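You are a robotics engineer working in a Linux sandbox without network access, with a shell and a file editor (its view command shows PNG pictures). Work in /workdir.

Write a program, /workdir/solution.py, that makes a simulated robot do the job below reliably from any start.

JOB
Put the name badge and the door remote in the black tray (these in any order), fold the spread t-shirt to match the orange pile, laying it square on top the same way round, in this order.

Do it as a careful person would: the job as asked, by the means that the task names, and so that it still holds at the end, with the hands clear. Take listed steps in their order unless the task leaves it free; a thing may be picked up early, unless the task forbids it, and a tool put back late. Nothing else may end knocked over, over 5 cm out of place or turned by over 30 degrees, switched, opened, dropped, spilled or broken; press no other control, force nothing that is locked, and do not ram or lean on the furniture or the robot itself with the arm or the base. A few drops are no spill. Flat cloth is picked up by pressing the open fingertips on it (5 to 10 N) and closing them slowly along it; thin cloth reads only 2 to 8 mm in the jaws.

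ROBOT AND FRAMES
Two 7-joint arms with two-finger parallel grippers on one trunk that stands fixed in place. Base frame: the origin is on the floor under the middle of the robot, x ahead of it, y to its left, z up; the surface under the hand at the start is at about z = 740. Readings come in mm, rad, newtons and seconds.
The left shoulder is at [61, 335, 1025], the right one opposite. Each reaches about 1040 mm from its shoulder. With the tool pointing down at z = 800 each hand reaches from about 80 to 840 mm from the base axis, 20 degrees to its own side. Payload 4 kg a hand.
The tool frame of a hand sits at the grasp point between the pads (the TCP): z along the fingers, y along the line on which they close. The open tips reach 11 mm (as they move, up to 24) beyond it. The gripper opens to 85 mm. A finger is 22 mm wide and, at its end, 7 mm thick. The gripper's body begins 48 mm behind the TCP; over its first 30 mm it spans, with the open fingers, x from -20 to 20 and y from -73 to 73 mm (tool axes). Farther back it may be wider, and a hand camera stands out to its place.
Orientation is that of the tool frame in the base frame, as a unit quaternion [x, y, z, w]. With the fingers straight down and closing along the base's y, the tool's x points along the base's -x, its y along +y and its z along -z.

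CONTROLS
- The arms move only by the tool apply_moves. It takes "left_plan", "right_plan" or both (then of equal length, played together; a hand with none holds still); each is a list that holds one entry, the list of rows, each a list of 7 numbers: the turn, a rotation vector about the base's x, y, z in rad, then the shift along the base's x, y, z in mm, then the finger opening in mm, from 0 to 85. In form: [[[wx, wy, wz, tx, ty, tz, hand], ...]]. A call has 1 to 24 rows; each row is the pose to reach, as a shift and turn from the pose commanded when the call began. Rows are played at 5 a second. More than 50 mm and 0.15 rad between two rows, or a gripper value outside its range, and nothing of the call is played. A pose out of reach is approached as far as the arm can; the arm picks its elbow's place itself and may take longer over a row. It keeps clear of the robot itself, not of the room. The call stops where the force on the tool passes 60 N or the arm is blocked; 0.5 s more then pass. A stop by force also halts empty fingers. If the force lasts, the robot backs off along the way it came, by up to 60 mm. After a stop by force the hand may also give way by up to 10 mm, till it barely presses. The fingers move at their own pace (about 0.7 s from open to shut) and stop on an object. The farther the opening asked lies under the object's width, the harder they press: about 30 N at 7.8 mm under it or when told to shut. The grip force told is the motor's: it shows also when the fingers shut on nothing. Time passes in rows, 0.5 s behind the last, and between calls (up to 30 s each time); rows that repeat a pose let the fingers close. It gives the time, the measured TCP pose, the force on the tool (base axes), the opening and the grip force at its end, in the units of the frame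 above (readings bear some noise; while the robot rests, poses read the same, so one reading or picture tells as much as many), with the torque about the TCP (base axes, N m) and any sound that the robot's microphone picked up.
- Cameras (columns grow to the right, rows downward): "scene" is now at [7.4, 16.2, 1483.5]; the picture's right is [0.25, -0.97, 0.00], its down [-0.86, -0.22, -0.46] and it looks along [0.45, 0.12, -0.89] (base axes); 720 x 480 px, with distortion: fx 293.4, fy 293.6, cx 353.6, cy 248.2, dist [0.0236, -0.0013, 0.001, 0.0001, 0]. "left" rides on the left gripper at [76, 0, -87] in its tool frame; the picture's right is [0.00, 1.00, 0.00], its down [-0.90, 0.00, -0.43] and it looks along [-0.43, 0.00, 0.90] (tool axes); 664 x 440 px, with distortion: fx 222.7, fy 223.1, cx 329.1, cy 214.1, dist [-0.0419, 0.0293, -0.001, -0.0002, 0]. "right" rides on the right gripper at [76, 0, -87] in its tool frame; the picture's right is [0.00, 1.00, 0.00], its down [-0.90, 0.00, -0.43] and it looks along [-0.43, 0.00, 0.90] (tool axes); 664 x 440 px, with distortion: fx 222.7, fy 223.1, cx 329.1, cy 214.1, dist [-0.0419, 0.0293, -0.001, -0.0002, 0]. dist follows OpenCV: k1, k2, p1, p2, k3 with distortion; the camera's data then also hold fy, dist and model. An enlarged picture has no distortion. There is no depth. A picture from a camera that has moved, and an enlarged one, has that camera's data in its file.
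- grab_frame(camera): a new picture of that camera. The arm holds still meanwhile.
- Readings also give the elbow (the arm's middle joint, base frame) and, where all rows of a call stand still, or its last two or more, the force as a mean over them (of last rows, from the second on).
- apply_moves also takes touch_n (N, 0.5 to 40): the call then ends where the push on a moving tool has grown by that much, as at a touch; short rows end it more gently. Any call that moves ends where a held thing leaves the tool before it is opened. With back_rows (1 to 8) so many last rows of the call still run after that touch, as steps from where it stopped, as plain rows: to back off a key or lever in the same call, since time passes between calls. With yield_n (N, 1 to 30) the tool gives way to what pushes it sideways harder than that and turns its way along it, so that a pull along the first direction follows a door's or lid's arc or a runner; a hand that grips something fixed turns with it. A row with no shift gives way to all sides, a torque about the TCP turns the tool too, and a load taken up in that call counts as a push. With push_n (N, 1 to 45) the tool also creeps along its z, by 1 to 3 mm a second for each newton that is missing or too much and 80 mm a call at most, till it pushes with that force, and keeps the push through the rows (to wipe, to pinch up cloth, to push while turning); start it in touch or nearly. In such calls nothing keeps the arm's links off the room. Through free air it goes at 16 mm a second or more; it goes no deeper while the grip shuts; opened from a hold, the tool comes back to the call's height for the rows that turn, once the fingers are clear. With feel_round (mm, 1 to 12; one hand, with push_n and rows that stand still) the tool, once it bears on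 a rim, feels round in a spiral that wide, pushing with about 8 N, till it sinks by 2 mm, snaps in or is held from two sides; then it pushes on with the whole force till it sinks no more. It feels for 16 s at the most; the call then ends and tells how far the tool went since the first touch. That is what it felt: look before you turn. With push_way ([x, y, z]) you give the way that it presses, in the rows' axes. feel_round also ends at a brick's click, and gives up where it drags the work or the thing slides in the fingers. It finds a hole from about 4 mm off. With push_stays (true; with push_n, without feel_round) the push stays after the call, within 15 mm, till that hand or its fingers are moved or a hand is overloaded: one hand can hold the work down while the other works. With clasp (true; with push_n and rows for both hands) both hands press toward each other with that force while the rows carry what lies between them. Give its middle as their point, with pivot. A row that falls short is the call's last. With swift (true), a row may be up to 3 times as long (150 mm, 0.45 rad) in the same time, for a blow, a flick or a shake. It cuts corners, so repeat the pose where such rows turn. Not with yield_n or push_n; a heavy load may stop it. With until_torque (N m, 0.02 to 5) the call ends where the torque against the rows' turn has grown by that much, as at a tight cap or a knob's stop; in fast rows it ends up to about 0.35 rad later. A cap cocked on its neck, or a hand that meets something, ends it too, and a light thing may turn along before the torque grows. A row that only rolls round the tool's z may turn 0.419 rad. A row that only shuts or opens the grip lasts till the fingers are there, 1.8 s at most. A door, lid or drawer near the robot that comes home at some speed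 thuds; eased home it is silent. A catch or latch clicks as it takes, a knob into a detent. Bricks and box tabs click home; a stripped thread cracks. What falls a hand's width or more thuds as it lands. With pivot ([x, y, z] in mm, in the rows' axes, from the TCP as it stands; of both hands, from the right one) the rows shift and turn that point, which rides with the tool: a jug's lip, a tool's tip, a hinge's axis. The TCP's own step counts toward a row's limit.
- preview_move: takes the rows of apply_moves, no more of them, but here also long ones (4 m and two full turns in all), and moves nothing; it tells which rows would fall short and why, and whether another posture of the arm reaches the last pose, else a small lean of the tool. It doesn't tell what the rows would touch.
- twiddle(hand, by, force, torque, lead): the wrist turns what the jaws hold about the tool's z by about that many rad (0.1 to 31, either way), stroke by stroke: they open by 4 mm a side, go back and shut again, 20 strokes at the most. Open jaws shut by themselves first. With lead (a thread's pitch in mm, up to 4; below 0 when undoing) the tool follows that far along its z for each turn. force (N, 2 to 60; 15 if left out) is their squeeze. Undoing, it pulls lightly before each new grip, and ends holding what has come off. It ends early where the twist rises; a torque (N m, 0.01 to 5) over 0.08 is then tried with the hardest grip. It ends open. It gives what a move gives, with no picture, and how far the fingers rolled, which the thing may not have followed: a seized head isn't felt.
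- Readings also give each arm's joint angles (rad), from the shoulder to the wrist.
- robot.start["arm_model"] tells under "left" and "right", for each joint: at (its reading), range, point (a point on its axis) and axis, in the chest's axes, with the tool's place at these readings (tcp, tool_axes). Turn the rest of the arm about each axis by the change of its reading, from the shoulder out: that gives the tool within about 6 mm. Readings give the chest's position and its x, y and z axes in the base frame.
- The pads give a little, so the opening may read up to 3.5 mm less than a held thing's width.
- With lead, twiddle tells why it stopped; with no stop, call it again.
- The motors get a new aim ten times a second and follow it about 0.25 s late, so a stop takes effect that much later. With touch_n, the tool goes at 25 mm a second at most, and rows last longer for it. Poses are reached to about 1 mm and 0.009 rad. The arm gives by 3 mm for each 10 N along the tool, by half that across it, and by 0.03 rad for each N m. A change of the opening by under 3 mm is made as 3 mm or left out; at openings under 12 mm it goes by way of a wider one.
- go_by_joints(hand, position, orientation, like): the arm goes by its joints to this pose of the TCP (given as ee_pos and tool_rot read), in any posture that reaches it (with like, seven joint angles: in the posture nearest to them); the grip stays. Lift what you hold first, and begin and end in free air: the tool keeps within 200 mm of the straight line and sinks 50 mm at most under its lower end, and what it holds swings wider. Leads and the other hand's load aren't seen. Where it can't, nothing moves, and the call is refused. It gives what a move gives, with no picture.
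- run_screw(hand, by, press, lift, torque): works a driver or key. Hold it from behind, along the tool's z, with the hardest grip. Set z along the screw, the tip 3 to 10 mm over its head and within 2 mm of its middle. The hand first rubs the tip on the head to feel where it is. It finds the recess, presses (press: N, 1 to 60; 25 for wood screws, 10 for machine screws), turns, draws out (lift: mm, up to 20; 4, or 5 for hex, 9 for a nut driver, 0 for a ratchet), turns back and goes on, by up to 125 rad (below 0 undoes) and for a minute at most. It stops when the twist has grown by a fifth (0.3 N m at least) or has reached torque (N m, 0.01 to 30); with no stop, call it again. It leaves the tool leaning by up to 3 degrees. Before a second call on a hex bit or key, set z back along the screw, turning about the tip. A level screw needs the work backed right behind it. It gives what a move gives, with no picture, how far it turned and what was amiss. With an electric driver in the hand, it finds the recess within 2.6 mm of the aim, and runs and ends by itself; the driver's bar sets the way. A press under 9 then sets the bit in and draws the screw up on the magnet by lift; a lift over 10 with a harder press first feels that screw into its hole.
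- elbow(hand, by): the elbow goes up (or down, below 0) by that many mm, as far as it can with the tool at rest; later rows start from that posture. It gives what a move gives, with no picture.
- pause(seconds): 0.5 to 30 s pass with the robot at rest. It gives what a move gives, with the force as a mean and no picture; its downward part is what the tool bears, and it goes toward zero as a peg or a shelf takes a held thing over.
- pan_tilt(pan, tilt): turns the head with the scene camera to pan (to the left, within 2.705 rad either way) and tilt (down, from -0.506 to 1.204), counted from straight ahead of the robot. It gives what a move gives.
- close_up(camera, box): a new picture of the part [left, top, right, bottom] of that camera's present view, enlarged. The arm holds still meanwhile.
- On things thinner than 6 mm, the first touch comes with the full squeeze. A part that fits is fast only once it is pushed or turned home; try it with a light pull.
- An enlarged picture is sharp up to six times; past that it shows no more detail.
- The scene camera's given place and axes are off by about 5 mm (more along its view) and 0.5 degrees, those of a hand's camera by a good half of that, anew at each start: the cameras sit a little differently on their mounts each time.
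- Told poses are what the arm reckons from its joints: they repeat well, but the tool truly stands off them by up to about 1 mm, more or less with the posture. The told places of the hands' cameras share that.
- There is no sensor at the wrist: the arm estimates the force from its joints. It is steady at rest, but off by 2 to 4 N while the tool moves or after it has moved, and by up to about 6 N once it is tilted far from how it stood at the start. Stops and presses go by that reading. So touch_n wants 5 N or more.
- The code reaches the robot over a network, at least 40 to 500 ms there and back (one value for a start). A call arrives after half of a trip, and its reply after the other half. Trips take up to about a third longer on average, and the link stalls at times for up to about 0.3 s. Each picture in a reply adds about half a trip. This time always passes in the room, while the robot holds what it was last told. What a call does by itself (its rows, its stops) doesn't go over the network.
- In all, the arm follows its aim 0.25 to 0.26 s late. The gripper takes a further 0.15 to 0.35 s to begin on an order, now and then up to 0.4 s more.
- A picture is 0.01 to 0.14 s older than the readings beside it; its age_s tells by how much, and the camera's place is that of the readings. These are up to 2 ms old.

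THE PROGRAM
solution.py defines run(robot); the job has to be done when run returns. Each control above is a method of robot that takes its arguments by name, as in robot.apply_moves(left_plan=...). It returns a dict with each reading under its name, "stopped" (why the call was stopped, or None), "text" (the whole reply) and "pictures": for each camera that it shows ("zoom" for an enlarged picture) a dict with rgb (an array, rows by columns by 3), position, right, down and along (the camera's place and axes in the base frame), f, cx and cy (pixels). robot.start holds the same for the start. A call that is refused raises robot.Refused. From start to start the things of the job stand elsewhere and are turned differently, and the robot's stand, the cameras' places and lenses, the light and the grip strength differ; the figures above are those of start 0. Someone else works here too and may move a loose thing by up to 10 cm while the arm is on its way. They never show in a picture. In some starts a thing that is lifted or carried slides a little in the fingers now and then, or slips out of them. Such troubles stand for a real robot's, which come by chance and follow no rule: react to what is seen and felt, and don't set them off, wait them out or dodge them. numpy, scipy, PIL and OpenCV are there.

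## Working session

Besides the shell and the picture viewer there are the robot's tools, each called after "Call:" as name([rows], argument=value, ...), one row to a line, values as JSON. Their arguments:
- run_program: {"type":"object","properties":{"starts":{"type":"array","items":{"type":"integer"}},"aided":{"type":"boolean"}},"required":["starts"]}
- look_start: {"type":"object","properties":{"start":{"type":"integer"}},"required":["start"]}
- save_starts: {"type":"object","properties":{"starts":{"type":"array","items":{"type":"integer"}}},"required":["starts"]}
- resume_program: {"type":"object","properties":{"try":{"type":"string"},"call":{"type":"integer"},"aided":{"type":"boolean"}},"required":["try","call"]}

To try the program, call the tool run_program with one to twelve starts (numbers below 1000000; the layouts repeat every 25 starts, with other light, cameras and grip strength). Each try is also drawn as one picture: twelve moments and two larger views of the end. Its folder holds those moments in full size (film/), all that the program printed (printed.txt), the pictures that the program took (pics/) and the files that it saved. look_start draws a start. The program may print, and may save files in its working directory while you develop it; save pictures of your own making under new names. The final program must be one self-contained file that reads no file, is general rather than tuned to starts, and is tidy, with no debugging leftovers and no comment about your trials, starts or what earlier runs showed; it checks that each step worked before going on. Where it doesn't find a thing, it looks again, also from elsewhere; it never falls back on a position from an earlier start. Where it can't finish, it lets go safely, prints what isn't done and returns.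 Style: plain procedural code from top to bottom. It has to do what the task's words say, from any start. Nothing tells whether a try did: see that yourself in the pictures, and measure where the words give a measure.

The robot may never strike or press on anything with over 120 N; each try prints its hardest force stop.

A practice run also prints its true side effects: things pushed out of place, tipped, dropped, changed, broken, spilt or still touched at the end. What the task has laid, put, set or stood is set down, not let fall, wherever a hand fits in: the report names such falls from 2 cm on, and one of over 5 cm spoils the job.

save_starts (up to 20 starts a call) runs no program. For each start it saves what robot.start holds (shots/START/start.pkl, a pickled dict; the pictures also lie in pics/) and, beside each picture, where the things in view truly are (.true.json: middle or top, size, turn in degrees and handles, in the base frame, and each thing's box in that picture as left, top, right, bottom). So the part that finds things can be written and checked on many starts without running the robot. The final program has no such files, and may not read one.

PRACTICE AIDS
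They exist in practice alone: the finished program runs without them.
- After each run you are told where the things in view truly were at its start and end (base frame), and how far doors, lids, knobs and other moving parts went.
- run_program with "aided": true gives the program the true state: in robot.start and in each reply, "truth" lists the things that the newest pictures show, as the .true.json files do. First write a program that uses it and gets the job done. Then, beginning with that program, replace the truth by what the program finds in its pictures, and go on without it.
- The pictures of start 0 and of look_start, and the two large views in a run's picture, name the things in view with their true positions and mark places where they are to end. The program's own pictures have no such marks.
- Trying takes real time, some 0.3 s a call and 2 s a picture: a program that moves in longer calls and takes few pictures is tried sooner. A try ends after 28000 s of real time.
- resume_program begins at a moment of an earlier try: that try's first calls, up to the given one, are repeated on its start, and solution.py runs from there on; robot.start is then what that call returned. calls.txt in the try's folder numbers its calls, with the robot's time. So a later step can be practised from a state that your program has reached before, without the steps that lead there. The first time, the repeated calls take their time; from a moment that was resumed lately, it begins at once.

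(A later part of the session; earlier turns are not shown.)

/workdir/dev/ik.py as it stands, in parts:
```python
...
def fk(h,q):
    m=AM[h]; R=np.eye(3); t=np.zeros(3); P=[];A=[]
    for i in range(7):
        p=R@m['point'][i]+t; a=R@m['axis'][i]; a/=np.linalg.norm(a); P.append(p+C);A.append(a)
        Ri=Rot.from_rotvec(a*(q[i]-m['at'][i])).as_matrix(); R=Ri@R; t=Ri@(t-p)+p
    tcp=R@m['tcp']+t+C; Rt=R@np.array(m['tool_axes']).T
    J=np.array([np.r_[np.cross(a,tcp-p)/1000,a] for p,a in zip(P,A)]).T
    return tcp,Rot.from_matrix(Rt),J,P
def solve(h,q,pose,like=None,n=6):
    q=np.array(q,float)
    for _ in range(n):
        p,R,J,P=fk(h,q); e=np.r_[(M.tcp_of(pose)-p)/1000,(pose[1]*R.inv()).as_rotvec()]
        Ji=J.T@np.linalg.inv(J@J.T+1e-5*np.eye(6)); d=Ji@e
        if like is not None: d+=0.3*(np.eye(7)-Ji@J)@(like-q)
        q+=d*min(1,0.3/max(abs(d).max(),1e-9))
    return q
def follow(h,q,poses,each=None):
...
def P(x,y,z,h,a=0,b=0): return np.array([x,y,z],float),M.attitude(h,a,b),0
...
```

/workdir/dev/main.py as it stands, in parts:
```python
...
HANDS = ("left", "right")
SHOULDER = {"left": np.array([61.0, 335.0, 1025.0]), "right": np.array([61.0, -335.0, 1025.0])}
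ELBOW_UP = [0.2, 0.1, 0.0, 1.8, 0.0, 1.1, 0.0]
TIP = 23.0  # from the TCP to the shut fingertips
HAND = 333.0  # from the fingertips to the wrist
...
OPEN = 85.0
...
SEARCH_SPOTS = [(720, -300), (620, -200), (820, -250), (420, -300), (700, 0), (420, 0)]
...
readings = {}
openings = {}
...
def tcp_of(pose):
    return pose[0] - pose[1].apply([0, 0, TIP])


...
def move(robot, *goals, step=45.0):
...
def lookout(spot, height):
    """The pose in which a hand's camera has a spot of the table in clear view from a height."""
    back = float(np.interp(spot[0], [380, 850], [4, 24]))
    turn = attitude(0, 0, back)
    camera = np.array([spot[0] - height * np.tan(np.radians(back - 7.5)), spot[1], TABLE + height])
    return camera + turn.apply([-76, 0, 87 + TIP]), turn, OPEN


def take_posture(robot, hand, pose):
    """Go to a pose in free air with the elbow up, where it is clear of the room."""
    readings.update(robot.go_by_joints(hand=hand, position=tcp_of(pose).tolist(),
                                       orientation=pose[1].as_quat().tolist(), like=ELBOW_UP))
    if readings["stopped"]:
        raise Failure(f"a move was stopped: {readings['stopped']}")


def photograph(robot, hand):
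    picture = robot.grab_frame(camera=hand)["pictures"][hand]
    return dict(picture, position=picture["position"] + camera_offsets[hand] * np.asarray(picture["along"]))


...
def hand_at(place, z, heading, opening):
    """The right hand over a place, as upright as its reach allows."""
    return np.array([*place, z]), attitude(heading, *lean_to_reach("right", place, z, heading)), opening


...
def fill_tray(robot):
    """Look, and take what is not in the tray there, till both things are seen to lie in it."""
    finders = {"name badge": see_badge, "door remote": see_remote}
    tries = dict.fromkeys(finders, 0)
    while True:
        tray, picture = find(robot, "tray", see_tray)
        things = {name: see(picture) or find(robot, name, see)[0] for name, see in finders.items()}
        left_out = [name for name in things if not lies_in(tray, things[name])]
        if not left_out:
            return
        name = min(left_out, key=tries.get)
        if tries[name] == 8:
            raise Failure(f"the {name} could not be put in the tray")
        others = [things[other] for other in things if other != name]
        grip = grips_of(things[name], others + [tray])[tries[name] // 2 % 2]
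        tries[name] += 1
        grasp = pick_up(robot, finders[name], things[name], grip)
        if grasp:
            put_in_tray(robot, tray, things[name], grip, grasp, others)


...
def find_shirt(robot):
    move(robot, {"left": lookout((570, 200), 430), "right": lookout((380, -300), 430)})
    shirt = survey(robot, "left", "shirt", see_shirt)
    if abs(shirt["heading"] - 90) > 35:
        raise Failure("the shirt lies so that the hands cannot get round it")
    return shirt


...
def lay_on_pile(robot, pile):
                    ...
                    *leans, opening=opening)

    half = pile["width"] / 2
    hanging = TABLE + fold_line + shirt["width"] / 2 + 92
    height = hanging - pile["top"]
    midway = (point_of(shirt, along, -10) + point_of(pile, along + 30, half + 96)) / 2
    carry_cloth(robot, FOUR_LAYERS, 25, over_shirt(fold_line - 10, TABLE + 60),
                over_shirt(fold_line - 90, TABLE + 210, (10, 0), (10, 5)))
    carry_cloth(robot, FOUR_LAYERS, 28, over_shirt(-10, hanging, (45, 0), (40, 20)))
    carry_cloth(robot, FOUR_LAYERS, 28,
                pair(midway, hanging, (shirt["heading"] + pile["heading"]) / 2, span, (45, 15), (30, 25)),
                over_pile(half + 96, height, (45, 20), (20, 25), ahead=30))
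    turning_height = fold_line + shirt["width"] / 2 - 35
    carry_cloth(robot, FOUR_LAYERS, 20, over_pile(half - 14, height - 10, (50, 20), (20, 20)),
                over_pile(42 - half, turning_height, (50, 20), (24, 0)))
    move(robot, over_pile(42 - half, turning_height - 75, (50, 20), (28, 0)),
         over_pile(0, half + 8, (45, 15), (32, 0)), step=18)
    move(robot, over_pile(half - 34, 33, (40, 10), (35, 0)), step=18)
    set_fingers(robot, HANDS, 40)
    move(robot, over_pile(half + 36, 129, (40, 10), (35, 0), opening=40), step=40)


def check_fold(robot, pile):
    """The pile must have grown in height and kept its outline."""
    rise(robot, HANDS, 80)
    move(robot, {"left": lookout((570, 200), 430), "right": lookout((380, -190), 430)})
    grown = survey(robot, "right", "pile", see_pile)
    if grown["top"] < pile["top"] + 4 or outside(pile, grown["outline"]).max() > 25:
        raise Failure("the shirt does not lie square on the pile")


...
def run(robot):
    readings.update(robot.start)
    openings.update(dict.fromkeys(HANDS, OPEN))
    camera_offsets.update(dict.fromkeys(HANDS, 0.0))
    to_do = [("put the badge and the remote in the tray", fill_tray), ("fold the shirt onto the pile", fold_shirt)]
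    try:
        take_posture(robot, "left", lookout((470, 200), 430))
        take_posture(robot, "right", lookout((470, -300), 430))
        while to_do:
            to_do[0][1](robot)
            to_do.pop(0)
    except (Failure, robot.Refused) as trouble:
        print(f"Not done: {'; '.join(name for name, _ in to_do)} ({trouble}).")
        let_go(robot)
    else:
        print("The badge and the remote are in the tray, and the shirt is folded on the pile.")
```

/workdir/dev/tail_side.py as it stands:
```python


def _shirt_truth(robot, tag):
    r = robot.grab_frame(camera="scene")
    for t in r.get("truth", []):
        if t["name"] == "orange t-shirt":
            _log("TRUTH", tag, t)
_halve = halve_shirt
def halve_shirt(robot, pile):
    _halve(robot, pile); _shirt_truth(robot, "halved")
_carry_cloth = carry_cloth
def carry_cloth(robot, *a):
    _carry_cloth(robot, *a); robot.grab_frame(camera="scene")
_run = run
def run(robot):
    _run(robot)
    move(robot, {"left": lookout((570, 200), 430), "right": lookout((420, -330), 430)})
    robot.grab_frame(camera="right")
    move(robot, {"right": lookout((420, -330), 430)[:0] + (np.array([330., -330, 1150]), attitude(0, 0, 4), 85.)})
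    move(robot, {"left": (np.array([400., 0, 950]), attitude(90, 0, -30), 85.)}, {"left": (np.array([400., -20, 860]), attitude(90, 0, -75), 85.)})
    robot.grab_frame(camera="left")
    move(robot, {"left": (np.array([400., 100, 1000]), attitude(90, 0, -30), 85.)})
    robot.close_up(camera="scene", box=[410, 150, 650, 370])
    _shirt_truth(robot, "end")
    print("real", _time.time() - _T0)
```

```bash
cd /workdir; cat > dev/ik2.py <<'EOF'
from ik import *
like=np.array(M.ELBOW_UP)
def reset(h,pose,like=like):
    return solve(h,like,pose,like=like,n=60)
for y in (-300,):
  q0=reset('right',M.lookout((570,y),430)); print('reset',y,q0.round(2))
  print('halve'); q=follow('right',q0,[P(370,165,850,1.5),P(370,165,750,1.5),P(343,292,1092,1.5,-30),P(343,252,1080,1.5,-30),P(345,-100,765,1.5),P(345,-118,752,1.5),P(345,-118,902,1.5),M.lookout((570,y),430)],1)
  for name,L in dict(a=[(10,5),(25,5),(15,10),(0,15),(5,10),(24,-10),(28,-5)],b=[(10,5),(20,0),(10,10),(-5,15),(0,5),(20,-10),(26,-5)],c=[(10,5),(30,10),(20,15),(5,18),(8,12),(24,0),(28,0)]).items():
    print('side',name); q=follow('right',q0,[P(420,-115,856,92),P(420,-115,756,92),P(510,-112,950,92,*L[0]),P(578,-110,1226,92,*L[1]),P(410,-118,1226,46,*L[2]),P(275,-87,1226,0,*L[3]),P(245,-200,1215,0,*L[4]),P(245,-433,1127,0,*L[5]),P(245,-433,1052,0,*L[6]),P(245,-330,925,0,32,0),P(245,-219,804,0,35,0),P(245,-150,900,0,35,0),P(245,-150,980,0,35,0),M.lookout((570,-190),430)],1)
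EOF
cd dev; python3 ik2.py
```

```text
reset -300 [ 0.14  0.12  0.07  1.68  0.01  1.13 -0.08]
halve
   [370. 165. 850.] q [ 0.94  0.8  -0.14  1.22  0.11  1.12 -1.06] E [ 243.  -89. 1318.] W [ 370.  165. 1183.] | min elbow y -327 max q6 1.12 min head 443 max q4 1.75
   [370. 165. 750.] q [ 0.95  0.94 -0.12  1.31  0.13  0.91 -1.07] E [ 262.  -59. 1275.] W [ 370.  165. 1083.] | min elbow y -85 max q6 1.09 min head 503 max q4 1.31
   [ 343.  292. 1092.] q [ 0.86  0.58 -0.31  1.   -0.09  1.12 -1.03] E [ 215. -160. 1377.] W [ 348.  126. 1380.] | min elbow y -160 max q6 1.12 min head 372 max q4 1.31
   [ 343.  252. 1080.] q [ 0.77  0.5  -0.34  1.19 -0.13  1.03 -0.97] E [ 207. -194. 1395.] W [ 348.   86. 1368.] | min elbow y -194 max q6 1.09 min head 366 max q4 1.19
   [ 345. -100.  765.] q [ 0.59  0.58 -0.11  2.11  0.14  0.46 -0.78] E [ 253. -207. 1378.] W [ 345. -100. 1098.] | min elbow y -235 max q6 1.02 min head 367 max q4 2.11
   [ 345. -118.  752.] q [ 0.56  0.6  -0.11  2.15  0.15  0.4  -0.76] E [ 263. -210. 1374.] W [ 345. -118. 1085.] | min elbow y -210 max q6 0.43 min head 533 max q4 2.15
   [ 345. -118.  902.] q [ 0.49  0.27 -0.18  1.98  0.06  0.9  -0.68] E [ 162. -282. 1430.] W [ 345. -118. 1235.] | min elbow y -282 max q6 0.90 min head 441 max q4 2.14
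   [ 484. -300. 1047.] q [ 0.09  0.12  0.01  1.68  0.02  1.13 -0.08] E [ 110. -331. 1443.] W [ 415. -300. 1372.] | min elbow y -331 max q6 1.13 min head 442 max q4 1.97
side a
   [ 420. -115.  856.] q [ 0.33  0.49 -0.28  1.84  0.18  0.84  0.9 ] E [ 246. -272. 1398.] W [ 420. -115. 1189.] | min elbow y -328 max q6 1.12 min head 516 max q4 1.86
   [ 420. -115.  756.] q [ 0.39  0.67 -0.21  1.94  0.25  0.56  0.84] E [ 304. -236. 1355.] W [ 420. -115. 1089.] | min elbow y -268 max q6 0.80 min head 532 max q4 1.94
   [ 510. -112.  950.] q [ 0.22  0.4  -0.32  1.65  0.15  0.92  1.04] E [ 219. -301. 1414.] W [ 454. -143. 1276.] | min elbow y -301 max q6 0.92 min head 517 max q4 1.93
   [ 578. -110. 1226.] q [ 0.27  0.32 -0.31  0.94  0.23  1.47  1.11] E [ 186. -301. 1425.] W [ 439. -144. 1526.] | min elbow y -309 max q6 1.47 min head 462 max q4 1.62
   [ 410. -118. 1226.] q [ 0.51  0.11 -0.27  1.15  0.28  1.7   0.11] E [ 100. -314. 1444.] W [ 309. -101. 1542.] | min elbow y -314 max q6 1.70 min head 329 max q4 1.15
   [ 275.  -87. 1226.] q [ 0.66 -0.05 -0.38  1.28  0.21  1.76 -0.99] E [  46. -348. 1445.] W [ 189.  -87. 1547.] | min elbow y -348 max q6 1.76 min head 219 max q4 1.28
   [ 245. -200. 1215.] q [ 0.57 -0.22 -0.2   1.44  0.14  1.85 -0.72] E [ -17. -386. 1435.] W [ 187. -172. 1541.] | min elbow y -386 max q6 1.85 min head 224 max q4 1.44
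   [ 245. -433. 1127.] q [ 0.41 -0.18  0.23  1.79  0.42  1.78 -0.19] E [  -5. -364. 1439.] W [ 303. -300. 1426.] | min elbow y -387 max q6 1.88 min head 275 max q4 1.79
   [ 245. -433. 1052.] q [ 0.44 -0.2   0.16  2.07  0.47  1.52 -0.39] E [ -12. -370. 1438.] W [ 274. -278. 1345.] | min elbow y -370 max q6 1.73 min head 420 max q4 2.07
   [ 245. -330.  925.] q [ 0.65  0.12 -0.12  2.3   0.44  1.17 -1.04] E [ 102. -305. 1443.] W [ 245. -154. 1207.] | min elbow y -368 max q6 1.49 min head 398 max q4 2.30
   [ 245. -219.  804.] q [ 0.9   0.62 -0.16  2.16  0.46  0.98 -1.44] E [ 216. -143. 1368.] W [ 245.  -28. 1076.] | min elbow y -292 max q6 1.14 min head 406 max q4 2.30
   [ 245. -150.  900.] q [ 0.94  0.5  -0.22  1.88  0.34  1.37 -1.34] E [ 181. -172. 1395.] W [ 245.   41. 1172.] | min elbow y -172 max q6 1.37 min head 392 max q4 2.13
   [ 245. -150.  980.] q [ 0.93  0.37 -0.24  1.76  0.31  1.59 -1.26] E [ 155. -211. 1417.] W [ 245.   41. 1252.] | min elbow y -211 max q6 1.59 min head 332 max q4 1.87
   [ 484. -190. 1047.] q [ 0.34  0.18 -0.04  1.61  0.09  1.16 -0.41] E [ 132. -310. 1439.] W [ 415. -190. 1372.] | min elbow y -310 max q6 1.57 min head 332 max q4 1.76
side b
   [ 420. -115.  856.] q [ 0.33  0.49 -0.28  1.84  0.18  0.84  0.9 ] E [ 246. -272. 1398.] W [ 420. -115. 1189.] | min elbow y -328 max q6 1.12 min head 516 max q4 1.86
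   [ 420. -115.  756.] q [ 0.39  0.67 -0.21  1.94  0.25  0.56  0.84] E [ 304. -236. 1355.] W [ 420. -115. 1089.] | min elbow y -268 max q6 0.80 min head 532 max q4 1.94
   [ 510. -112.  950.] q [ 0.22  0.4  -0.32  1.65  0.15  0.92  1.04] E [ 219. -301. 1414.] W [ 454. -143. 1276.] | min elbow y -301 max q6 0.92 min head 517 max q4 1.93
   [ 578. -110. 1226.] q [ 0.37  0.44 -0.28  0.72  0.3   1.69  1.09] E [ 226. -272. 1407.] W [ 465. -114. 1539.] | min elbow y -302 max q6 1.69 min head 475 max q4 1.62
   [ 410. -118. 1226.] q [ 0.48  0.12 -0.22  1.12  0.18  1.71  0.17] E [ 104. -313. 1443.] W [ 329. -120. 1549.] | min elbow y -313 max q6 1.71 min head 356 max q4 1.12
   [ 275.  -87. 1226.] q [ 0.59 -0.11 -0.36  1.34  0.12  1.68 -0.93] E [  23. -362. 1443.] W [ 189. -115. 1546.] | min elbow y -362 max q6 1.71 min head 233 max q4 1.34
   [ 245. -200. 1215.] q [ 0.5  -0.22 -0.12  1.43  0.03  1.86 -0.61] E [ -18. -379. 1436.] W [ 216. -200. 1546.] | min elbow y -379 max q6 1.86 min head 242 max q4 1.43
   [ 245. -433. 1127.] q [ 0.36 -0.19  0.26  1.76  0.38  1.77 -0.11] E [  -9. -362. 1439.] W [ 303. -321. 1435.] | min elbow y -379 max q6 1.88 min head 315 max q4 1.76
   [ 245. -433. 1052.] q [ 0.39 -0.21  0.16  2.06  0.45  1.51 -0.34] E [ -17. -368. 1437.] W [ 274. -288. 1350.] | min elbow y -368 max q6 1.72 min head 426 max q4 2.06
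   [ 245. -330.  925.] q [ 0.62  0.12 -0.15  2.3   0.44  1.17 -1.04] E [ 103. -306. 1443.] W [ 245. -154. 1207.] | min elbow y -367 max q6 1.48 min head 399 max q4 2.30
   [ 245. -219.  804.] q [ 0.88  0.62 -0.19  2.16  0.48  0.99 -1.46] E [ 221. -145. 1367.] W [ 245.  -28. 1076.] | min elbow y -293 max q6 1.15 min head 406 max q4 2.30
   [ 245. -150.  900.] q [ 0.92  0.5  -0.26  1.88  0.35  1.37 -1.36] E [ 186. -173. 1395.] W [ 245.   41. 1172.] | min elbow y -173 max q6 1.37 min head 392 max q4 2.13
   [ 245. -150.  980.] q [ 0.91  0.38 -0.27  1.76  0.31  1.6  -1.27] E [ 159. -213. 1417.] W [ 245.   41. 1252.] | min elbow y -213 max q6 1.60 min head 332 max q4 1.86
   [ 484. -190. 1047.] q [ 0.31  0.18 -0.08  1.61  0.1   1.16 -0.41] E [ 133. -312. 1439.] W [ 415. -190. 1372.] | min elbow y -312 max q6 1.58 min head 332 max q4 1.76
side c
   [ 420. -115.  856.] q [ 0.33  0.49 -0.28  1.84  0.18  0.84  0.9 ] E [ 246. -272. 1398.] W [ 420. -115. 1189.] | min elbow y -328 max q6 1.12 min head 516 max q4 1.86
   [ 420. -115.  756.] q [ 0.39  0.67 -0.21  1.94  0.25  0.56  0.84] E [ 304. -236. 1355.] W [ 420. -115. 1089.] | min elbow y -268 max q6 0.80 min head 532 max q4 1.94
   [ 510. -112.  950.] q [ 0.22  0.4  -0.32  1.65  0.15  0.92  1.04] E [ 219. -301. 1414.] W [ 454. -143. 1276.] | min elbow y -301 max q6 0.92 min head 517 max q4 1.93
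   [ 578. -110. 1226.] q [ 0.17  0.22 -0.33  1.13  0.13  1.26  1.17] E [ 148. -320. 1436.] W [ 417. -174. 1510.] | min elbow y -321 max q6 1.26 min head 452 max q4 1.63
   [ 410. -118. 1226.] q [ 0.44  0.03 -0.39  1.28  0.35  1.57  0.07] E [  71. -331. 1446.] W [ 271. -104. 1528.] | min elbow y -331 max q6 1.57 min head 294 max q4 1.28
   [ 275.  -87. 1226.] q [ 0.62 -0.   -0.54  1.26  0.33  1.82 -1.06] E [  60. -337. 1446.] W [ 172.  -60. 1541.] | min elbow y -337 max q6 1.82 min head 191 max q4 1.28
   [ 245. -200. 1215.] q [ 0.5  -0.22 -0.32  1.45  0.19  1.85 -0.74] E [ -19. -380. 1435.] W [ 176. -155. 1537.] | min elbow y -380 max q6 1.85 min head 196 max q4 1.45
   [ 245. -433. 1127.] q [ 0.39 -0.31  0.14  1.87  0.45  1.69 -0.23] E [ -57. -384. 1425.] W [ 245. -298. 1431.] | min elbow y -389 max q6 1.85 min head 254 max q4 1.87
   [ 245. -433. 1052.] q [ 0.4  -0.27  0.09  2.11  0.49  1.47 -0.41] E [ -40. -378. 1431.] W [ 245. -277. 1346.] | min elbow y -384 max q6 1.65 min head 397 max q4 2.11
   [ 245. -330.  925.] q [ 0.58  0.12 -0.19  2.3   0.45  1.17 -1.05] E [ 105. -307. 1443.] W [ 245. -154. 1207.] | min elbow y -375 max q6 1.45 min head 391 max q4 2.30
   [ 245. -219.  804.] q [ 0.85  0.63 -0.23  2.16  0.49  1.   -1.48] E [ 226. -149. 1366.] W [ 245.  -28. 1076.] | min elbow y -295 max q6 1.15 min head 406 max q4 2.30
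   [ 245. -150.  900.] q [ 0.89  0.51 -0.29  1.88  0.36  1.38 -1.37] E [ 191. -176. 1394.] W [ 245.   41. 1172.] | min elbow y -176 max q6 1.38 min head 392 max q4 2.13
   [ 245. -150.  980.] q [ 0.88  0.38 -0.31  1.76  0.32  1.6  -1.29] E [ 163. -215. 1416.] W [ 245.   41. 1252.] | min elbow y -215 max q6 1.60 min head 332 max q4 1.86
   [ 484. -190. 1047.] q [ 0.27  0.18 -0.12  1.61  0.11  1.16 -0.42] E [ 134. -315. 1439.] W [ 415. -190. 1372.] | min elbow y -315 max q6 1.58 min head 332 max q4 1.76
```

```bash
cd /workdir; for d in runs/011* runs/012*; do echo -n "$d: "; awk '/see_shirt|see_pile/{exit} /r tip/' $d/log.txt | sed 's/.*el \[ *[-0-9.]* *\([-0-9.]*\) .*q \[\([-0-9.]*\), [-0-9.]*, \([-0-9.]*\),.*/\1(\3)/' | tr '\n' ' ' | cut -c1-300; echo; done
cat > dev/ik3.py <<'EOF'
from ik import *
import itertools
def reset(h,pose,like):
    return solve(h,like,pose,like=like,n=60)
def H(x,y,z,h): return M.hand_at(np.array([x,y]),z,h,0)
for like in ([0.2,0.1,0,1.8,0,1.1,0],[0.4,0.3,0.35,1.7,0,1.1,0]):
  like=np.array(like); q0=reset('right',M.lookout((720,-300),330),like); print(like,q0.round(2))
  for (x,y),h,h2 in itertools.product([(680,-220),(800,-300)],[-75,15,105],[0,90]):
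    q=follow('right',q0,[H(x,y,805,h),H(x,y,745,h),H(x,y,786,h),H(700,-420,786,h2),H(700,-420,748,h2)]); e=fk('right',q)[3][3]
    q2=follow('right',q,[H(700,-420,840,h2)]); print('   ',x,y,h,h2,q.round(2),e.round(),fk('right',q2)[3][3].round())
EOF
cd dev; python3 ik3.py
```

```text
runs/011_start0: -302.(0.18) -297.(-0.05) -294.(-0.04) -293.(-0.04) -293.(-0.04) -295.(-0.05) -335.(0.1) -335.(0.1) -335.(0.1) -335.(0.1) -307.(0.14) -268.(0.28) -270.(0.28) -268.(0.27) -268.(0.27) -268.(0.28) -363.(0.1) -362.(0.12) -362.(0.12) -360.(0.13) -305.(0.16) -346.(0.0) -303.(0.07) -272.(0.14) 

runs/011_start1: -299.(0.21) -203.(0.47) -201.(0.46) -199.(0.44) -199.(0.44) -198.(0.48) -317.(0.21) -317.(0.21) -317.(0.21) -319.(0.21) -300.(0.2) -246.(0.31) -245.(0.31) -242.(0.31) -242.(0.31) -247.(0.3) -350.(0.22) -353.(0.21) -353.(0.21) -353.(0.22) -298.(0.21) -345.(0.06) -300.(0.12) -267.(0.19) 

runs/011_start2: -345.(-0.16) -328.(-0.42) -326.(-0.41) -323.(-0.39) -323.(-0.39) -325.(-0.41) -351.(-0.12) -352.(-0.12) -352.(-0.12) -349.(-0.12) -344.(-0.16) -293.(-0.45) -294.(-0.44) -293.(-0.44) -295.(-0.44) -293.(-0.44) -387.(-0.22) -389.(-0.21) -389.(-0.21) -382.(-0.21) -356.(-0.26) -337.(-0.4) -329.(-0.36) -3

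runs/011_start3: -305.(0.15) -324.(-0.24) -323.(-0.23) -322.(-0.22) -322.(-0.22) -323.(-0.24) -318.(0.14) -318.(0.13) -318.(0.13) -319.(0.14) -305.(0.16) -251.(0.26) -248.(0.26) -247.(0.26) -248.(0.26) -251.(0.26) -345.(0.14) -346.(0.13) -346.(0.13) -345.(0.14) -305.(0.15) -344.(0.01) -303.(0.07) -273.(0.14) 

runs/011_start4: -299.(0.2) -289.(-0.09) -284.(-0.08) -285.(-0.09) -285.(-0.09) -287.(-0.09) -321.(0.15) -323.(0.14) -323.(0.14) -324.(0.15) -302.(0.18) -235.(0.37) -234.(0.36) -234.(0.35) -234.(0.35) -237.(0.36) -347.(0.16) -348.(0.15) -348.(0.15) -348.(0.16) -298.(0.21) -345.(0.05) -301.(0.11) -268.(0.18) 

runs/011_start5: -297.(0.22) -196.(0.48) -196.(0.46) -192.(0.47) -192.(0.47) -194.(0.49) -312.(0.18) -311.(0.17) -311.(0.17) -314.(0.18) -299.(0.2) -246.(0.33) -243.(0.33) -243.(0.32) -243.(0.32) -246.(0.32) -344.(0.2) -346.(0.19) -346.(0.19) -347.(0.19) -299.(0.21) -345.(0.06) -300.(0.13) -267.(0.19) 

runs/012_start6: -339.(-0.12) -321.(-0.37) -319.(-0.36) -317.(-0.35) -317.(-0.35) -319.(-0.36) -358.(-0.12) -358.(-0.11) -358.(-0.11) -356.(-0.12) -337.(-0.1) -254.(0.18) -253.(0.19) -252.(0.18) -252.(0.18) -254.(0.19) -377.(-0.09) -378.(-0.09) -378.(-0.09) -375.(-0.09) -335.(-0.08) -335.(-0.11) 

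runs/012_start7: -349.(-0.2) -352.(-0.42) -350.(-0.4) -348.(-0.39) -348.(-0.39) -349.(-0.4) -375.(-0.2) -378.(-0.2) -378.(-0.19) -377.(-0.21) -347.(-0.19) -279.(0.08) -277.(0.08) -276.(0.08) -276.(0.08) -275.(0.09) -398.(-0.17) -399.(-0.17) -399.(-0.17) -395.(-0.17) -345.(-0.16) -330.(-0.18) 

runs/012_start8: -300.(0.19) -296.(-0.14) -294.(-0.13) -292.(-0.13) -292.(-0.13) -295.(-0.14) -314.(0.19) -314.(0.18) -314.(0.18) -316.(0.19) -302.(0.18) -293.(-0.14) -288.(-0.14) -291.(-0.14) -291.(-0.14) -291.(-0.14) -352.(0.12) -353.(0.11) -352.(0.11) -351.(0.12) -310.(0.11) -345.(0.07) 

runs/012_start9: -347.(-0.19) -340.(-0.49) -337.(-0.47) -338.(-0.46) -338.(-0.47) -342.(-0.5) -366.(-0.19) -364.(-0.18) -364.(-0.18) -362.(-0.18) -348.(-0.19) -312.(-0.47) -303.(-0.46) -305.(-0.45) -303.(-0.45) -300.(-0.45) -401.(-0.26) -400.(-0.25) -400.(-0.25) -395.(-0.25) -359.(-0.27) -324.(-0.29) 

[0.2 0.1 0.  1.8 0.  1.1 0. ] [ 0.12  0.44  0.08  1.63 -0.02  0.75 -0.04]
    680 -220 -75 0 [-0.12  1.07  0.05  0.99 -0.05  1.08  0.17] [ 425. -379. 1228.] [ 403. -377. 1265.]
    680 -220 -75 90 [-0.26  1.09 -0.29  0.98  0.29  1.1   1.56] [ 419. -430. 1221.] [ 397. -424. 1258.]
    680 -220 15 0 [-0.12  1.07  0.05  0.99 -0.05  1.08  0.17] [ 425. -380. 1228.] [ 402. -377. 1265.]
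    680 -220 15 90 [-0.26  1.09 -0.3   0.98  0.29  1.1   1.55] [ 419. -431. 1221.] [ 397. -425. 1258.]
    680 -220 105 0 [-0.12  1.07  0.05  0.99 -0.05  1.08  0.17] [ 425. -381. 1228.] [ 402. -378. 1265.]
    680 -220 105 90 [-0.26  1.09 -0.3   0.98  0.3   1.1   1.55] [ 419. -432. 1220.] [ 397. -426. 1258.]
    800 -300 -75 0 [-0.1   1.07  0.1   0.99 -0.1   1.09  0.2 ] [ 426. -372. 1228.] [ 404. -370. 1265.]
    800 -300 -75 90 [-0.21  1.08 -0.18  0.99  0.17  1.09  1.62] [ 421. -413. 1225.] [ 399. -409. 1262.]
    800 -300 15 0 [-0.12  1.07  0.05  0.99 -0.05  1.08  0.17] [ 425. -380. 1228.] [ 402. -377. 1265.]
    800 -300 15 90 [-0.23  1.08 -0.22  0.98  0.22  1.09  1.59] [ 420. -421. 1223.] [ 398. -415. 1260.]
    800 -300 105 0 [-0.14  1.07 -0.    0.99  0.    1.08  0.14] [ 424. -388. 1228.] [ 401. -384. 1265.]
    800 -300 105 90 [-0.25  1.09 -0.28  0.98  0.27  1.1   1.57] [ 419. -428. 1221.] [ 398. -422. 1259.]
[0.4  0.3  0.35 1.7  0.   1.1  0.  ] [ 0.26  0.44  0.29  1.64 -0.17  0.76  0.09]
    680 -220 -75 0 [-0.04  1.07  0.24  1.   -0.24  1.1   0.27] [ 429. -351. 1225.] [ 407. -351. 1263.]
    680 -220 -75 90 [-0.18  1.07 -0.11  0.99  0.11  1.09  1.66] [ 422. -403. 1227.] [ 400. -399. 1264.]
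    680 -220 15 0 [-0.05  1.07  0.23  1.   -0.23  1.1   0.27] [ 429. -353. 1226.] [ 407. -352. 1263.]
    680 -220 15 90 [-0.19  1.07 -0.12  0.99  0.12  1.09  1.65] [ 422. -405. 1226.] [ 400. -400. 1263.]
    680 -220 105 0 [-0.05  1.07  0.23  1.   -0.23  1.1   0.27] [ 429. -353. 1226.] [ 407. -352. 1263.]
    680 -220 105 90 [-0.19  1.07 -0.12  0.99  0.12  1.09  1.65] [ 422. -405. 1226.] [ 400. -401. 1263.]
    800 -300 -75 0 [-0.02  1.07  0.29  1.   -0.28  1.1   0.3 ] [ 431. -345. 1224.] [ 408. -344. 1261.]
    800 -300 -75 90 [-0.14  1.07  0.01  0.99 -0.01  1.08  1.72] [ 424. -386. 1228.] [ 402. -383. 1265.]
    800 -300 15 0 [-0.05  1.07  0.23  1.   -0.23  1.1   0.27] [ 429. -353. 1226.] [ 407. -352. 1263.]
    800 -300 15 90 [-0.16  1.07 -0.04  0.99  0.04  1.08  1.69] [ 423. -394. 1228.] [ 401. -390. 1264.]
    800 -300 105 0 [-0.07  1.07  0.19  1.   -0.18  1.09  0.24] [ 428. -360. 1227.] [ 405. -358. 1264.]
    800 -300 105 90 [-0.18  1.07 -0.09  0.99  0.09  1.08  1.66] [ 422. -401. 1227.] [ 400. -397. 1264.]
```

```bash
cd /workdir; cat > dev/tail_x.py <<'EOF'
def run(robot):
    readings.update(robot.start); openings.update(dict.fromkeys(HANDS, OPEN))
    def q(tag): print(tag, "%.0f" % readings["clock"], np.round(readings["right_joint angles"], 2).tolist(), np.round(readings["right_elbow"]), readings["stopped"])
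    def gj(pose, like):
        readings.update(robot.go_by_joints(hand="right", position=tcp_of(pose).tolist(), orientation=pose[1].as_quat().tolist(), like=like)); q("gj")
    q("start")
    take_posture(robot, "left", lookout((570, 200), 430))
    gj(lookout((570, -300), 430), [0.14, 0.12, 0.07, 1.68, 0.01, 1.13, -0.08])
    gj(lookout((570, -300), 430), [0.14, 0.12, 0.07, 1.68, 0.01, 1.13, -0.08])
    gj(lookout((720, -300), 330), [0.26, 0.44, 0.29, 1.64, -0.17, 0.76, 0.09])
    readings.update(robot.elbow(hand="right", by=100)); q("elbow")
    gj(lookout((720, -300), 330), [0.4, 0.47, 0.5, 1.64, -0.3, 0.8, 0.2])
    gj(lookout((570, -300), 430), [0.14, 0.12, 0.07, 1.68, 0.01, 1.13, -0.08])
    gj(lookout((720, -300), 330), [0.12, 0.44, 0.08, 1.63, -0.02, 0.75, -0.04])
    gj(lookout((720, -300), 330), [0.26, 0.44, 0.29, 1.64, -0.17, 0.76, 0.09])
    gj(lookout((720, -300), 330), [0.12, 0.44, 0.08, 1.63, -0.02, 0.75, -0.04])
EOF
cat dev/main.py dev/tail_x.py > solution.py
```

```text
(no output)
```

Call:
run_program(starts=[1,7,9], aided=true)

```text
start 1: the program ran to its end; ended at 29 s after 10 calls; force stops 0; side effects: none; picture: runs/013_start1/film.png
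truly, at the start (base frame, mm): name badge middle [681.0, -210.0, 746.0], turned -73.0 degrees; black tray top [716.0, -382.0, 744.0], turned -97.0 degrees; door remote middle [769.0, -206.0, 748.0], turned -38.0 degrees; orange t-shirt middle [592.0, 205.0, 742.0], its own corners (two of the hem, then the upper outer ends) [[353.0, -169.0, 742.0], [850.0, -156.0, 742.0], [949.0, 397.0, 741.0], [225.0, 378.0, 741.0]], the middle of its top edge [583.0, 518.0, 742.0], 100% lying open; folded orange t-shirt middle [406.0, -329.0, 769.0], turned -89.0 degrees; folded orange t-shirt middle [411.0, -323.0, 750.0], turned -91.0 degrees; black tray middle [716.0, -382.0, 754.0], turned -97.0 degrees
truly, at the end (base frame, mm): name badge middle [681.0, -210.0, 746.0], turned -73.0 degrees; black tray top [716.0, -382.0, 744.0], turned -97.0 degrees; door remote middle [769.0, -206.0, 748.0], turned -38.0 degrees; orange t-shirt middle [592.0, 205.0, 742.0], its own corners (two of the hem, then the upper outer ends) [[353.0, -169.0, 742.0], [850.0, -156.0, 742.0], [949.0, 397.0, 741.0], [225.0, 378.0, 741.0]], the middle of its top edge [583.0, 518.0, 742.0], 100% lying open; black tray middle [716.0, -382.0, 754.0], turned -97.0 degrees; folded orange t-shirt middle [406.0, -329.0, 769.0], turned -89.0 degrees; folded orange t-shirt middle [411.0, -323.0, 750.0], turned -91.0 degrees
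start 0 [0.53, 0.5, 0.87, 1.5, -0.39, 1.32, -2.76] [ 242. -233. 1391.] None
gj 17 [0.15, 0.12, 0.08, 1.68, 0.01, 1.14, -0.08] [ 110. -328. 1443.] None
gj 18 [0.15, 0.12, 0.08, 1.68, 0.01, 1.14, -0.08] [ 111. -328. 1443.] None
gj 20 [0.26, 0.44, 0.28, 1.64, -0.16, 0.76, 0.08] [ 237. -290. 1405.] None
elbow 21 [0.26, 0.44, 0.28, 1.64, -0.16, 0.76, 0.08] [ 236. -290. 1405.] None
gj 23 [0.38, 0.46, 0.47, 1.64, -0.29, 0.78, 0.19] [ 237. -265. 1401.] None
gj 25 [0.14, 0.11, 0.07, 1.69, 0.01, 1.13, -0.08] [ 108. -329. 1443.] None
gj 26 [0.11, 0.44, 0.07, 1.63, -0.02, 0.76, -0.04] [ 238. -316. 1406.] None
gj 28 [0.24, 0.44, 0.26, 1.64, -0.15, 0.76, 0.07] [ 236. -292. 1405.] None
gj 29 [0.12, 0.44, 0.08, 1.63, -0.02, 0.75, -0.04] [ 237. -315. 1406.] None

start 7: the program ran to its end; ended at 31 s after 10 calls; force stops 0; side effects: none; picture: runs/013_start7/film.png
truly, at the start (base frame, mm): name badge middle [660.0, -239.0, 746.0], turned -118.0 degrees; black tray top [709.0, -385.0, 744.0], turned -82.0 degrees; door remote middle [763.0, -234.0, 748.0], turned -61.0 degrees; orange t-shirt middle [592.0, 205.0, 742.0], its own corners (two of the hem, then the upper outer ends) [[353.0, -169.0, 742.0], [850.0, -156.0, 742.0], [949.0, 397.0, 741.0], [225.0, 378.0, 741.0]], the middle of its top edge [583.0, 518.0, 742.0], 100% lying open; folded orange t-shirt middle [406.0, -329.0, 769.0], turned -89.0 degrees; folded orange t-shirt middle [411.0, -323.0, 750.0], turned -91.0 degrees; black tray middle [709.0, -385.0, 754.0], turned -82.0 degrees
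truly, at the end (base frame, mm): name badge middle [660.0, -239.0, 746.0], turned -118.0 degrees; black tray top [709.0, -385.0, 744.0], turned -82.0 degrees; door remote middle [763.0, -234.0, 748.0], turned -61.0 degrees; orange t-shirt middle [592.0, 205.0, 742.0], its own corners (two of the hem, then the upper outer ends) [[353.0, -169.0, 742.0], [850.0, -156.0, 742.0], [949.0, 397.0, 741.0], [225.0, 378.0, 741.0]], the middle of its top edge [583.0, 518.0, 742.0], 100% lying open; black tray middle [709.0, -385.0, 754.0], turned -82.0 degrees; folded orange t-shirt middle [406.0, -329.0, 769.0], turned -89.0 degrees; folded orange t-shirt middle [411.0, -323.0, 750.0], turned -91.0 degrees
start 0 [-0.45, 0.39, -0.89, 1.48, 0.3, 1.41, 2.69] [ 197. -405. 1415.] None
gj 18 [0.07, 0.12, -0.02, 1.68, 0.03, 1.14, -0.09] [ 111. -332. 1442.] None
gj 19 [0.07, 0.12, -0.02, 1.68, 0.03, 1.14, -0.09] [ 111. -332. 1443.] None
gj 21 [0.25, 0.44, 0.27, 1.63, -0.16, 0.77, 0.08] [ 237. -291. 1405.] None
elbow 22 [0.25, 0.44, 0.27, 1.64, -0.16, 0.76, 0.08] [ 236. -291. 1405.] None
gj 24 [0.39, 0.46, 0.48, 1.64, -0.3, 0.78, 0.2] [ 236. -264. 1401.] None
gj 26 [0.15, 0.12, 0.08, 1.68, 0.0, 1.13, -0.08] [ 109. -328. 1443.] None
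gj 28 [0.12, 0.44, 0.08, 1.63, -0.02, 0.76, -0.04] [ 237. -314. 1406.] None
gj 30 [0.24, 0.44, 0.26, 1.64, -0.14, 0.76, 0.06] [ 236. -293. 1405.] None
gj 31 [0.14, 0.44, 0.1, 1.63, -0.04, 0.75, -0.02] [ 237. -311. 1406.] None

start 9: the program ran to its end; ended at 29 s after 10 calls; force stops 0; side effects: none; picture: runs/013_start9/film.png
truly, at the start (base frame, mm): name badge middle [691.0, -216.0, 746.0], turned -93.0 degrees; black tray top [713.0, -371.0, 744.0], turned -86.0 degrees; door remote middle [779.0, -222.0, 748.0], turned -90.0 degrees; orange t-shirt middle [592.0, 205.0, 742.0], its own corners (two of the hem, then the upper outer ends) [[353.0, -168.0, 742.0], [850.0, -155.0, 742.0], [949.0, 397.0, 741.0], [225.0, 378.0, 741.0]], the middle of its top edge [583.0, 519.0, 742.0], 100% lying open; folded orange t-shirt middle [406.0, -329.0, 769.0], turned -89.0 degrees; folded orange t-shirt middle [411.0, -322.0, 750.0], turned -91.0 degrees; black tray middle [713.0, -371.0, 754.0], turned -86.0 degrees
truly, at the end (base frame, mm): name badge middle [691.0, -216.0, 746.0], turned -93.0 degrees; black tray top [713.0, -371.0, 744.0], turned -86.0 degrees; door remote middle [779.0, -222.0, 748.0], turned -90.0 degrees; orange t-shirt middle [592.0, 205.0, 742.0], its own corners (two of the hem, then the upper outer ends) [[353.0, -168.0, 742.0], [850.0, -155.0, 742.0], [949.0, 397.0, 741.0], [225.0, 378.0, 741.0]], the middle of its top edge [583.0, 519.0, 742.0], 100% lying open; black tray middle [713.0, -371.0, 754.0], turned -86.0 degrees; folded orange t-shirt middle [406.0, -329.0, 769.0], turned -89.0 degrees; folded orange t-shirt middle [411.0, -322.0, 750.0], turned -91.0 degrees
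start 0 [-0.46, 0.52, -1.04, 1.53, 0.46, 1.36, 2.51] [ 240. -428. 1392.] None
gj 17 [0.1, 0.12, 0.03, 1.68, 0.02, 1.13, -0.08] [ 109. -330. 1443.] None
gj 18 [0.1, 0.12, 0.03, 1.68, 0.02, 1.13, -0.08] [ 109. -330. 1443.] None
gj 20 [0.24, 0.44, 0.26, 1.63, -0.15, 0.76, 0.07] [ 237. -292. 1405.] None
elbow 21 [0.24, 0.44, 0.26, 1.64, -0.14, 0.76, 0.07] [ 236. -292. 1405.] None
gj 22 [0.39, 0.46, 0.48, 1.64, -0.29, 0.78, 0.19] [ 237. -264. 1401.] None
gj 24 [0.15, 0.11, 0.08, 1.69, 0.0, 1.13, -0.08] [ 109. -328. 1443.] None
gj 26 [0.11, 0.44, 0.08, 1.62, -0.03, 0.76, -0.02] [ 238. -315. 1406.] None
gj 28 [0.26, 0.44, 0.28, 1.64, -0.16, 0.76, 0.08] [ 236. -290. 1405.] None
gj 29 [0.11, 0.44, 0.07, 1.63, -0.01, 0.76, -0.04] [ 237. -315. 1406.] None
```

```bash
cd /workdir; python3 - <<'EOF'
s=open('dev/main.py').read()
def rep(a,b):
    global s
    assert s.count(a)==1,(a,s.count(a)); s=s.replace(a,b)
rep('''ELBOW_UP = [0.2, 0.1, 0.0, 1.8, 0.0, 1.1, 0.0]
''','''# Joint angles that keep the elbows off the wall on the robot's right.
ELBOW_UP = {"left": [0.40, 0.17, 0.06, 1.62, 0.06, 1.15, -0.36],
            "right": [0.14, 0.12, 0.07, 1.68, 0.01, 1.13, -0.08]}
RIGHT_ELBOW_IN = [0.38, 0.46, 0.47, 1.64, -0.29, 0.78, 0.19]
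''')
rep('''def take_posture(robot, hand, pose):
    """Go to a pose in free air with the elbow up, where it is clear of the room."""
''','''def take_posture(robot, hand, pose, joints):
    """Go to a pose in free air with the arm as near to these joint angles as may be."""
''')
rep('like=ELBOW_UP))','like=joints))')
rep('''def photograph(''','''def park(robot):
    """Take both hands high over their own sides of the table."""
    for hand, y in zip(HANDS, (200, -300)):
        take_posture(robot, hand, lookout((570, y), 430), ELBOW_UP[hand])


def photograph(''')
rep('''    while True:
        tray, picture''','''    while True:
        take_posture(robot, "right", lookout(SEARCH_SPOTS[0], 330), RIGHT_ELBOW_IN)
        tray, picture''')
rep('''    move(robot, {"left": lookout((570, 200), 430), "right": lookout((380, -300), 430)})
''','''    park(robot)
''')
rep('''    move(robot, {"left": lookout((570, 200), 430), "right": lookout((380, -190), 430)})
''','''    park(robot)
''')
rep('''        take_posture(robot, "left", lookout((470, 200), 430))
        take_posture(robot, "right", lookout((470, -300), 430))
''','''        park(robot)
''')
rep('(45, 0), (40, 20)','(45, 0), (25, 5)')
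rep('(45, 15), (30, 25)','(45, 15), (12, 10)')
rep('(45, 20), (20, 25), ahead=30','(45, 20), (-5, 15), ahead=30')
rep('(50, 20), (20, 20)','(50, 20), (0, 8)')
rep('(50, 20), (24, 0)','(50, 20), (20, -5)')
rep('(50, 20), (28, 0)','(50, 20), (26, -5)')
open('dev/main.py','w').write(s)
EOF
cat dev/main.py dev/tail_log.py dev/tail_side.py > solution.py
```

```text
(no output)
```

Call:
run_program(starts=[6,7,8,10], aided=true)

```text
start 6: the program ran to its end; ended at 239 s after 111 calls; force stops 0; side effects: none; picture: runs/014_start6/film.png
truly, at the start (base frame, mm): name badge middle [658.0, -201.0, 746.0], turned -114.0 degrees; black tray top [689.0, -376.0, 744.0], turned -85.0 degrees; door remote middle [732.0, -220.0, 748.0], turned -68.0 degrees; orange t-shirt middle [592.0, 205.0, 742.0], its own corners (two of the hem, then the upper outer ends) [[353.0, -168.0, 742.0], [850.0, -155.0, 742.0], [949.0, 397.0, 741.0], [225.0, 378.0, 741.0]], the middle of its top edge [583.0, 519.0, 742.0], 100% lying open; folded orange t-shirt middle [406.0, -329.0, 769.0], turned -89.0 degrees; folded orange t-shirt middle [411.0, -322.0, 750.0], turned -91.0 degrees; black tray middle [689.0, -376.0, 754.0], turned -85.0 degrees
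truly, at the end (base frame, mm): name badge middle [683.0, -332.0, 750.0], turned -175.0 degrees; black tray top [689.0, -376.0, 744.0], turned -85.0 degrees; door remote middle [687.0, -382.0, 752.0], turned 6.0 degrees; orange t-shirt middle [394.0, -329.0, 792.0], its own corners (two of the hem, then the upper outer ends) [[546.0, -276.0, 780.0], [544.0, -376.0, 781.0], [443.0, -268.0, 780.0], [450.0, -365.0, 786.0]], the middle of its top edge [572.0, -336.0, 781.0], 29% lying open; folded orange t-shirt middle [406.0, -329.0, 769.0], turned -89.0 degrees; folded orange t-shirt middle [411.0, -322.0, 750.0], turned -91.0 degrees
The badge and the remote are in the tray, and the shirt is folded on the pile.
real 957.6569607257843

start 7: the program ran to its end; ended at 252 s after 111 calls; force stops 0; side effects: none; picture: runs/014_start7/film.png
truly, at the start (base frame, mm): name badge middle [660.0, -239.0, 746.0], turned -118.0 degrees; black tray top [709.0, -385.0, 744.0], turned -82.0 degrees; door remote middle [763.0, -234.0, 748.0], turned -61.0 degrees; orange t-shirt middle [592.0, 205.0, 742.0], its own corners (two of the hem, then the upper outer ends) [[353.0, -169.0, 742.0], [850.0, -156.0, 742.0], [949.0, 397.0, 741.0], [225.0, 378.0, 741.0]], the middle of its top edge [583.0, 518.0, 742.0], 100% lying open; folded orange t-shirt middle [406.0, -329.0, 769.0], turned -89.0 degrees; folded orange t-shirt middle [411.0, -323.0, 750.0], turned -91.0 degrees; black tray middle [709.0, -385.0, 754.0], turned -82.0 degrees
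truly, at the end (base frame, mm): name badge middle [704.0, -351.0, 750.0], turned -173.0 degrees; black tray top [709.0, -385.0, 744.0], turned -82.0 degrees; door remote middle [707.0, -401.0, 752.0], turned 7.0 degrees; orange t-shirt middle [394.0, -332.0, 792.0], its own corners (two of the hem, then the upper outer ends) [[556.0, -280.0, 781.0], [542.0, -355.0, 782.0], [462.0, -263.0, 780.0], [423.0, -358.0, 788.0]], the middle of its top edge [568.0, -335.0, 781.0], 28% lying open; folded orange t-shirt middle [406.0, -329.0, 769.0], turned -89.0 degrees; folded orange t-shirt middle [411.0, -323.0, 750.0], turned -91.0 degrees
The badge and the remote are in the tray, and the shirt is folded on the pile.
real 960.0486145019531

start 8: the program ran to its end; ended at 269 s after 111 calls; force stops 0; side effects: none; picture: runs/014_start8/film.png
truly, at the start (base frame, mm): name badge middle [642.0, -217.0, 746.0], turned -110.0 degrees; black tray top [684.0, -379.0, 744.0], turned -94.0 degrees; door remote middle [780.0, -230.0, 748.0], turned -97.0 degrees; orange t-shirt middle [592.0, 205.0, 742.0], its own corners (two of the hem, then the upper outer ends) [[353.0, -169.0, 742.0], [850.0, -156.0, 742.0], [949.0, 397.0, 741.0], [225.0, 378.0, 741.0]], the middle of its top edge [583.0, 518.0, 742.0], 100% lying open; folded orange t-shirt middle [406.0, -329.0, 769.0], turned -89.0 degrees; folded orange t-shirt middle [411.0, -323.0, 750.0], turned -91.0 degrees; black tray middle [684.0, -379.0, 754.0], turned -94.0 degrees
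truly, at the end (base frame, mm): name badge middle [687.0, -339.0, 750.0], turned 177.0 degrees; black tray top [684.0, -379.0, 744.0], turned -94.0 degrees; door remote middle [685.0, -389.0, 752.0], turned 176.0 degrees; orange t-shirt middle [394.0, -328.0, 792.0], its own corners (two of the hem, then the upper outer ends) [[542.0, -264.0, 781.0], [529.0, -349.0, 780.0], [460.0, -262.0, 780.0], [452.0, -361.0, 792.0]], the middle of its top edge [577.0, -329.0, 781.0], 29% lying open; folded orange t-shirt middle [406.0, -329.0, 769.0], turned -89.0 degrees; folded orange t-shirt middle [411.0, -323.0, 750.0], turned -91.0 degrees
The badge and the remote are in the tray, and the shirt is folded on the pile.
real 1010.8863010406494

start 10: the program ran to its end; ended at 254 s after 111 calls; force stops 0; side effects: none; picture: runs/014_start10/film.png
truly, at the start (base frame, mm): name badge middle [664.0, -222.0, 746.0], turned -93.0 degrees; black tray top [746.0, -374.0, 744.0], turned -96.0 degrees; door remote middle [769.0, -231.0, 748.0], turned -57.0 degrees; orange t-shirt middle [592.0, 205.0, 742.0], its own corners (two of the hem, then the upper outer ends) [[353.0, -168.0, 742.0], [850.0, -155.0, 742.0], [949.0, 397.0, 741.0], [225.0, 378.0, 741.0]], the middle of its top edge [583.0, 519.0, 742.0], 100% lying open; folded orange t-shirt middle [406.0, -329.0, 769.0], turned -89.0 degrees; folded orange t-shirt middle [411.0, -322.0, 750.0], turned -91.0 degrees; black tray middle [746.0, -374.0, 754.0], turned -96.0 degrees
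truly, at the end (base frame, mm): name badge middle [746.0, -339.0, 750.0], turned 174.0 degrees; black tray top [747.0, -374.0, 744.0], turned -96.0 degrees; door remote middle [741.0, -389.0, 752.0], turned -5.0 degrees; orange t-shirt middle [399.0, -331.0, 791.0], its own corners (two of the hem, then the upper outer ends) [[552.0, -257.0, 781.0], [545.0, -373.0, 780.0], [462.0, -277.0, 780.0], [452.0, -366.0, 786.0]], the middle of its top edge [578.0, -330.0, 781.0], 30% lying open; folded orange t-shirt middle [406.0, -329.0, 769.0], turned -89.0 degrees; folded orange t-shirt middle [411.0, -322.0, 750.0], turned -91.0 degrees
The badge and the remote are in the tray, and the shirt is folded on the pile.
real 936.6066892147064
```

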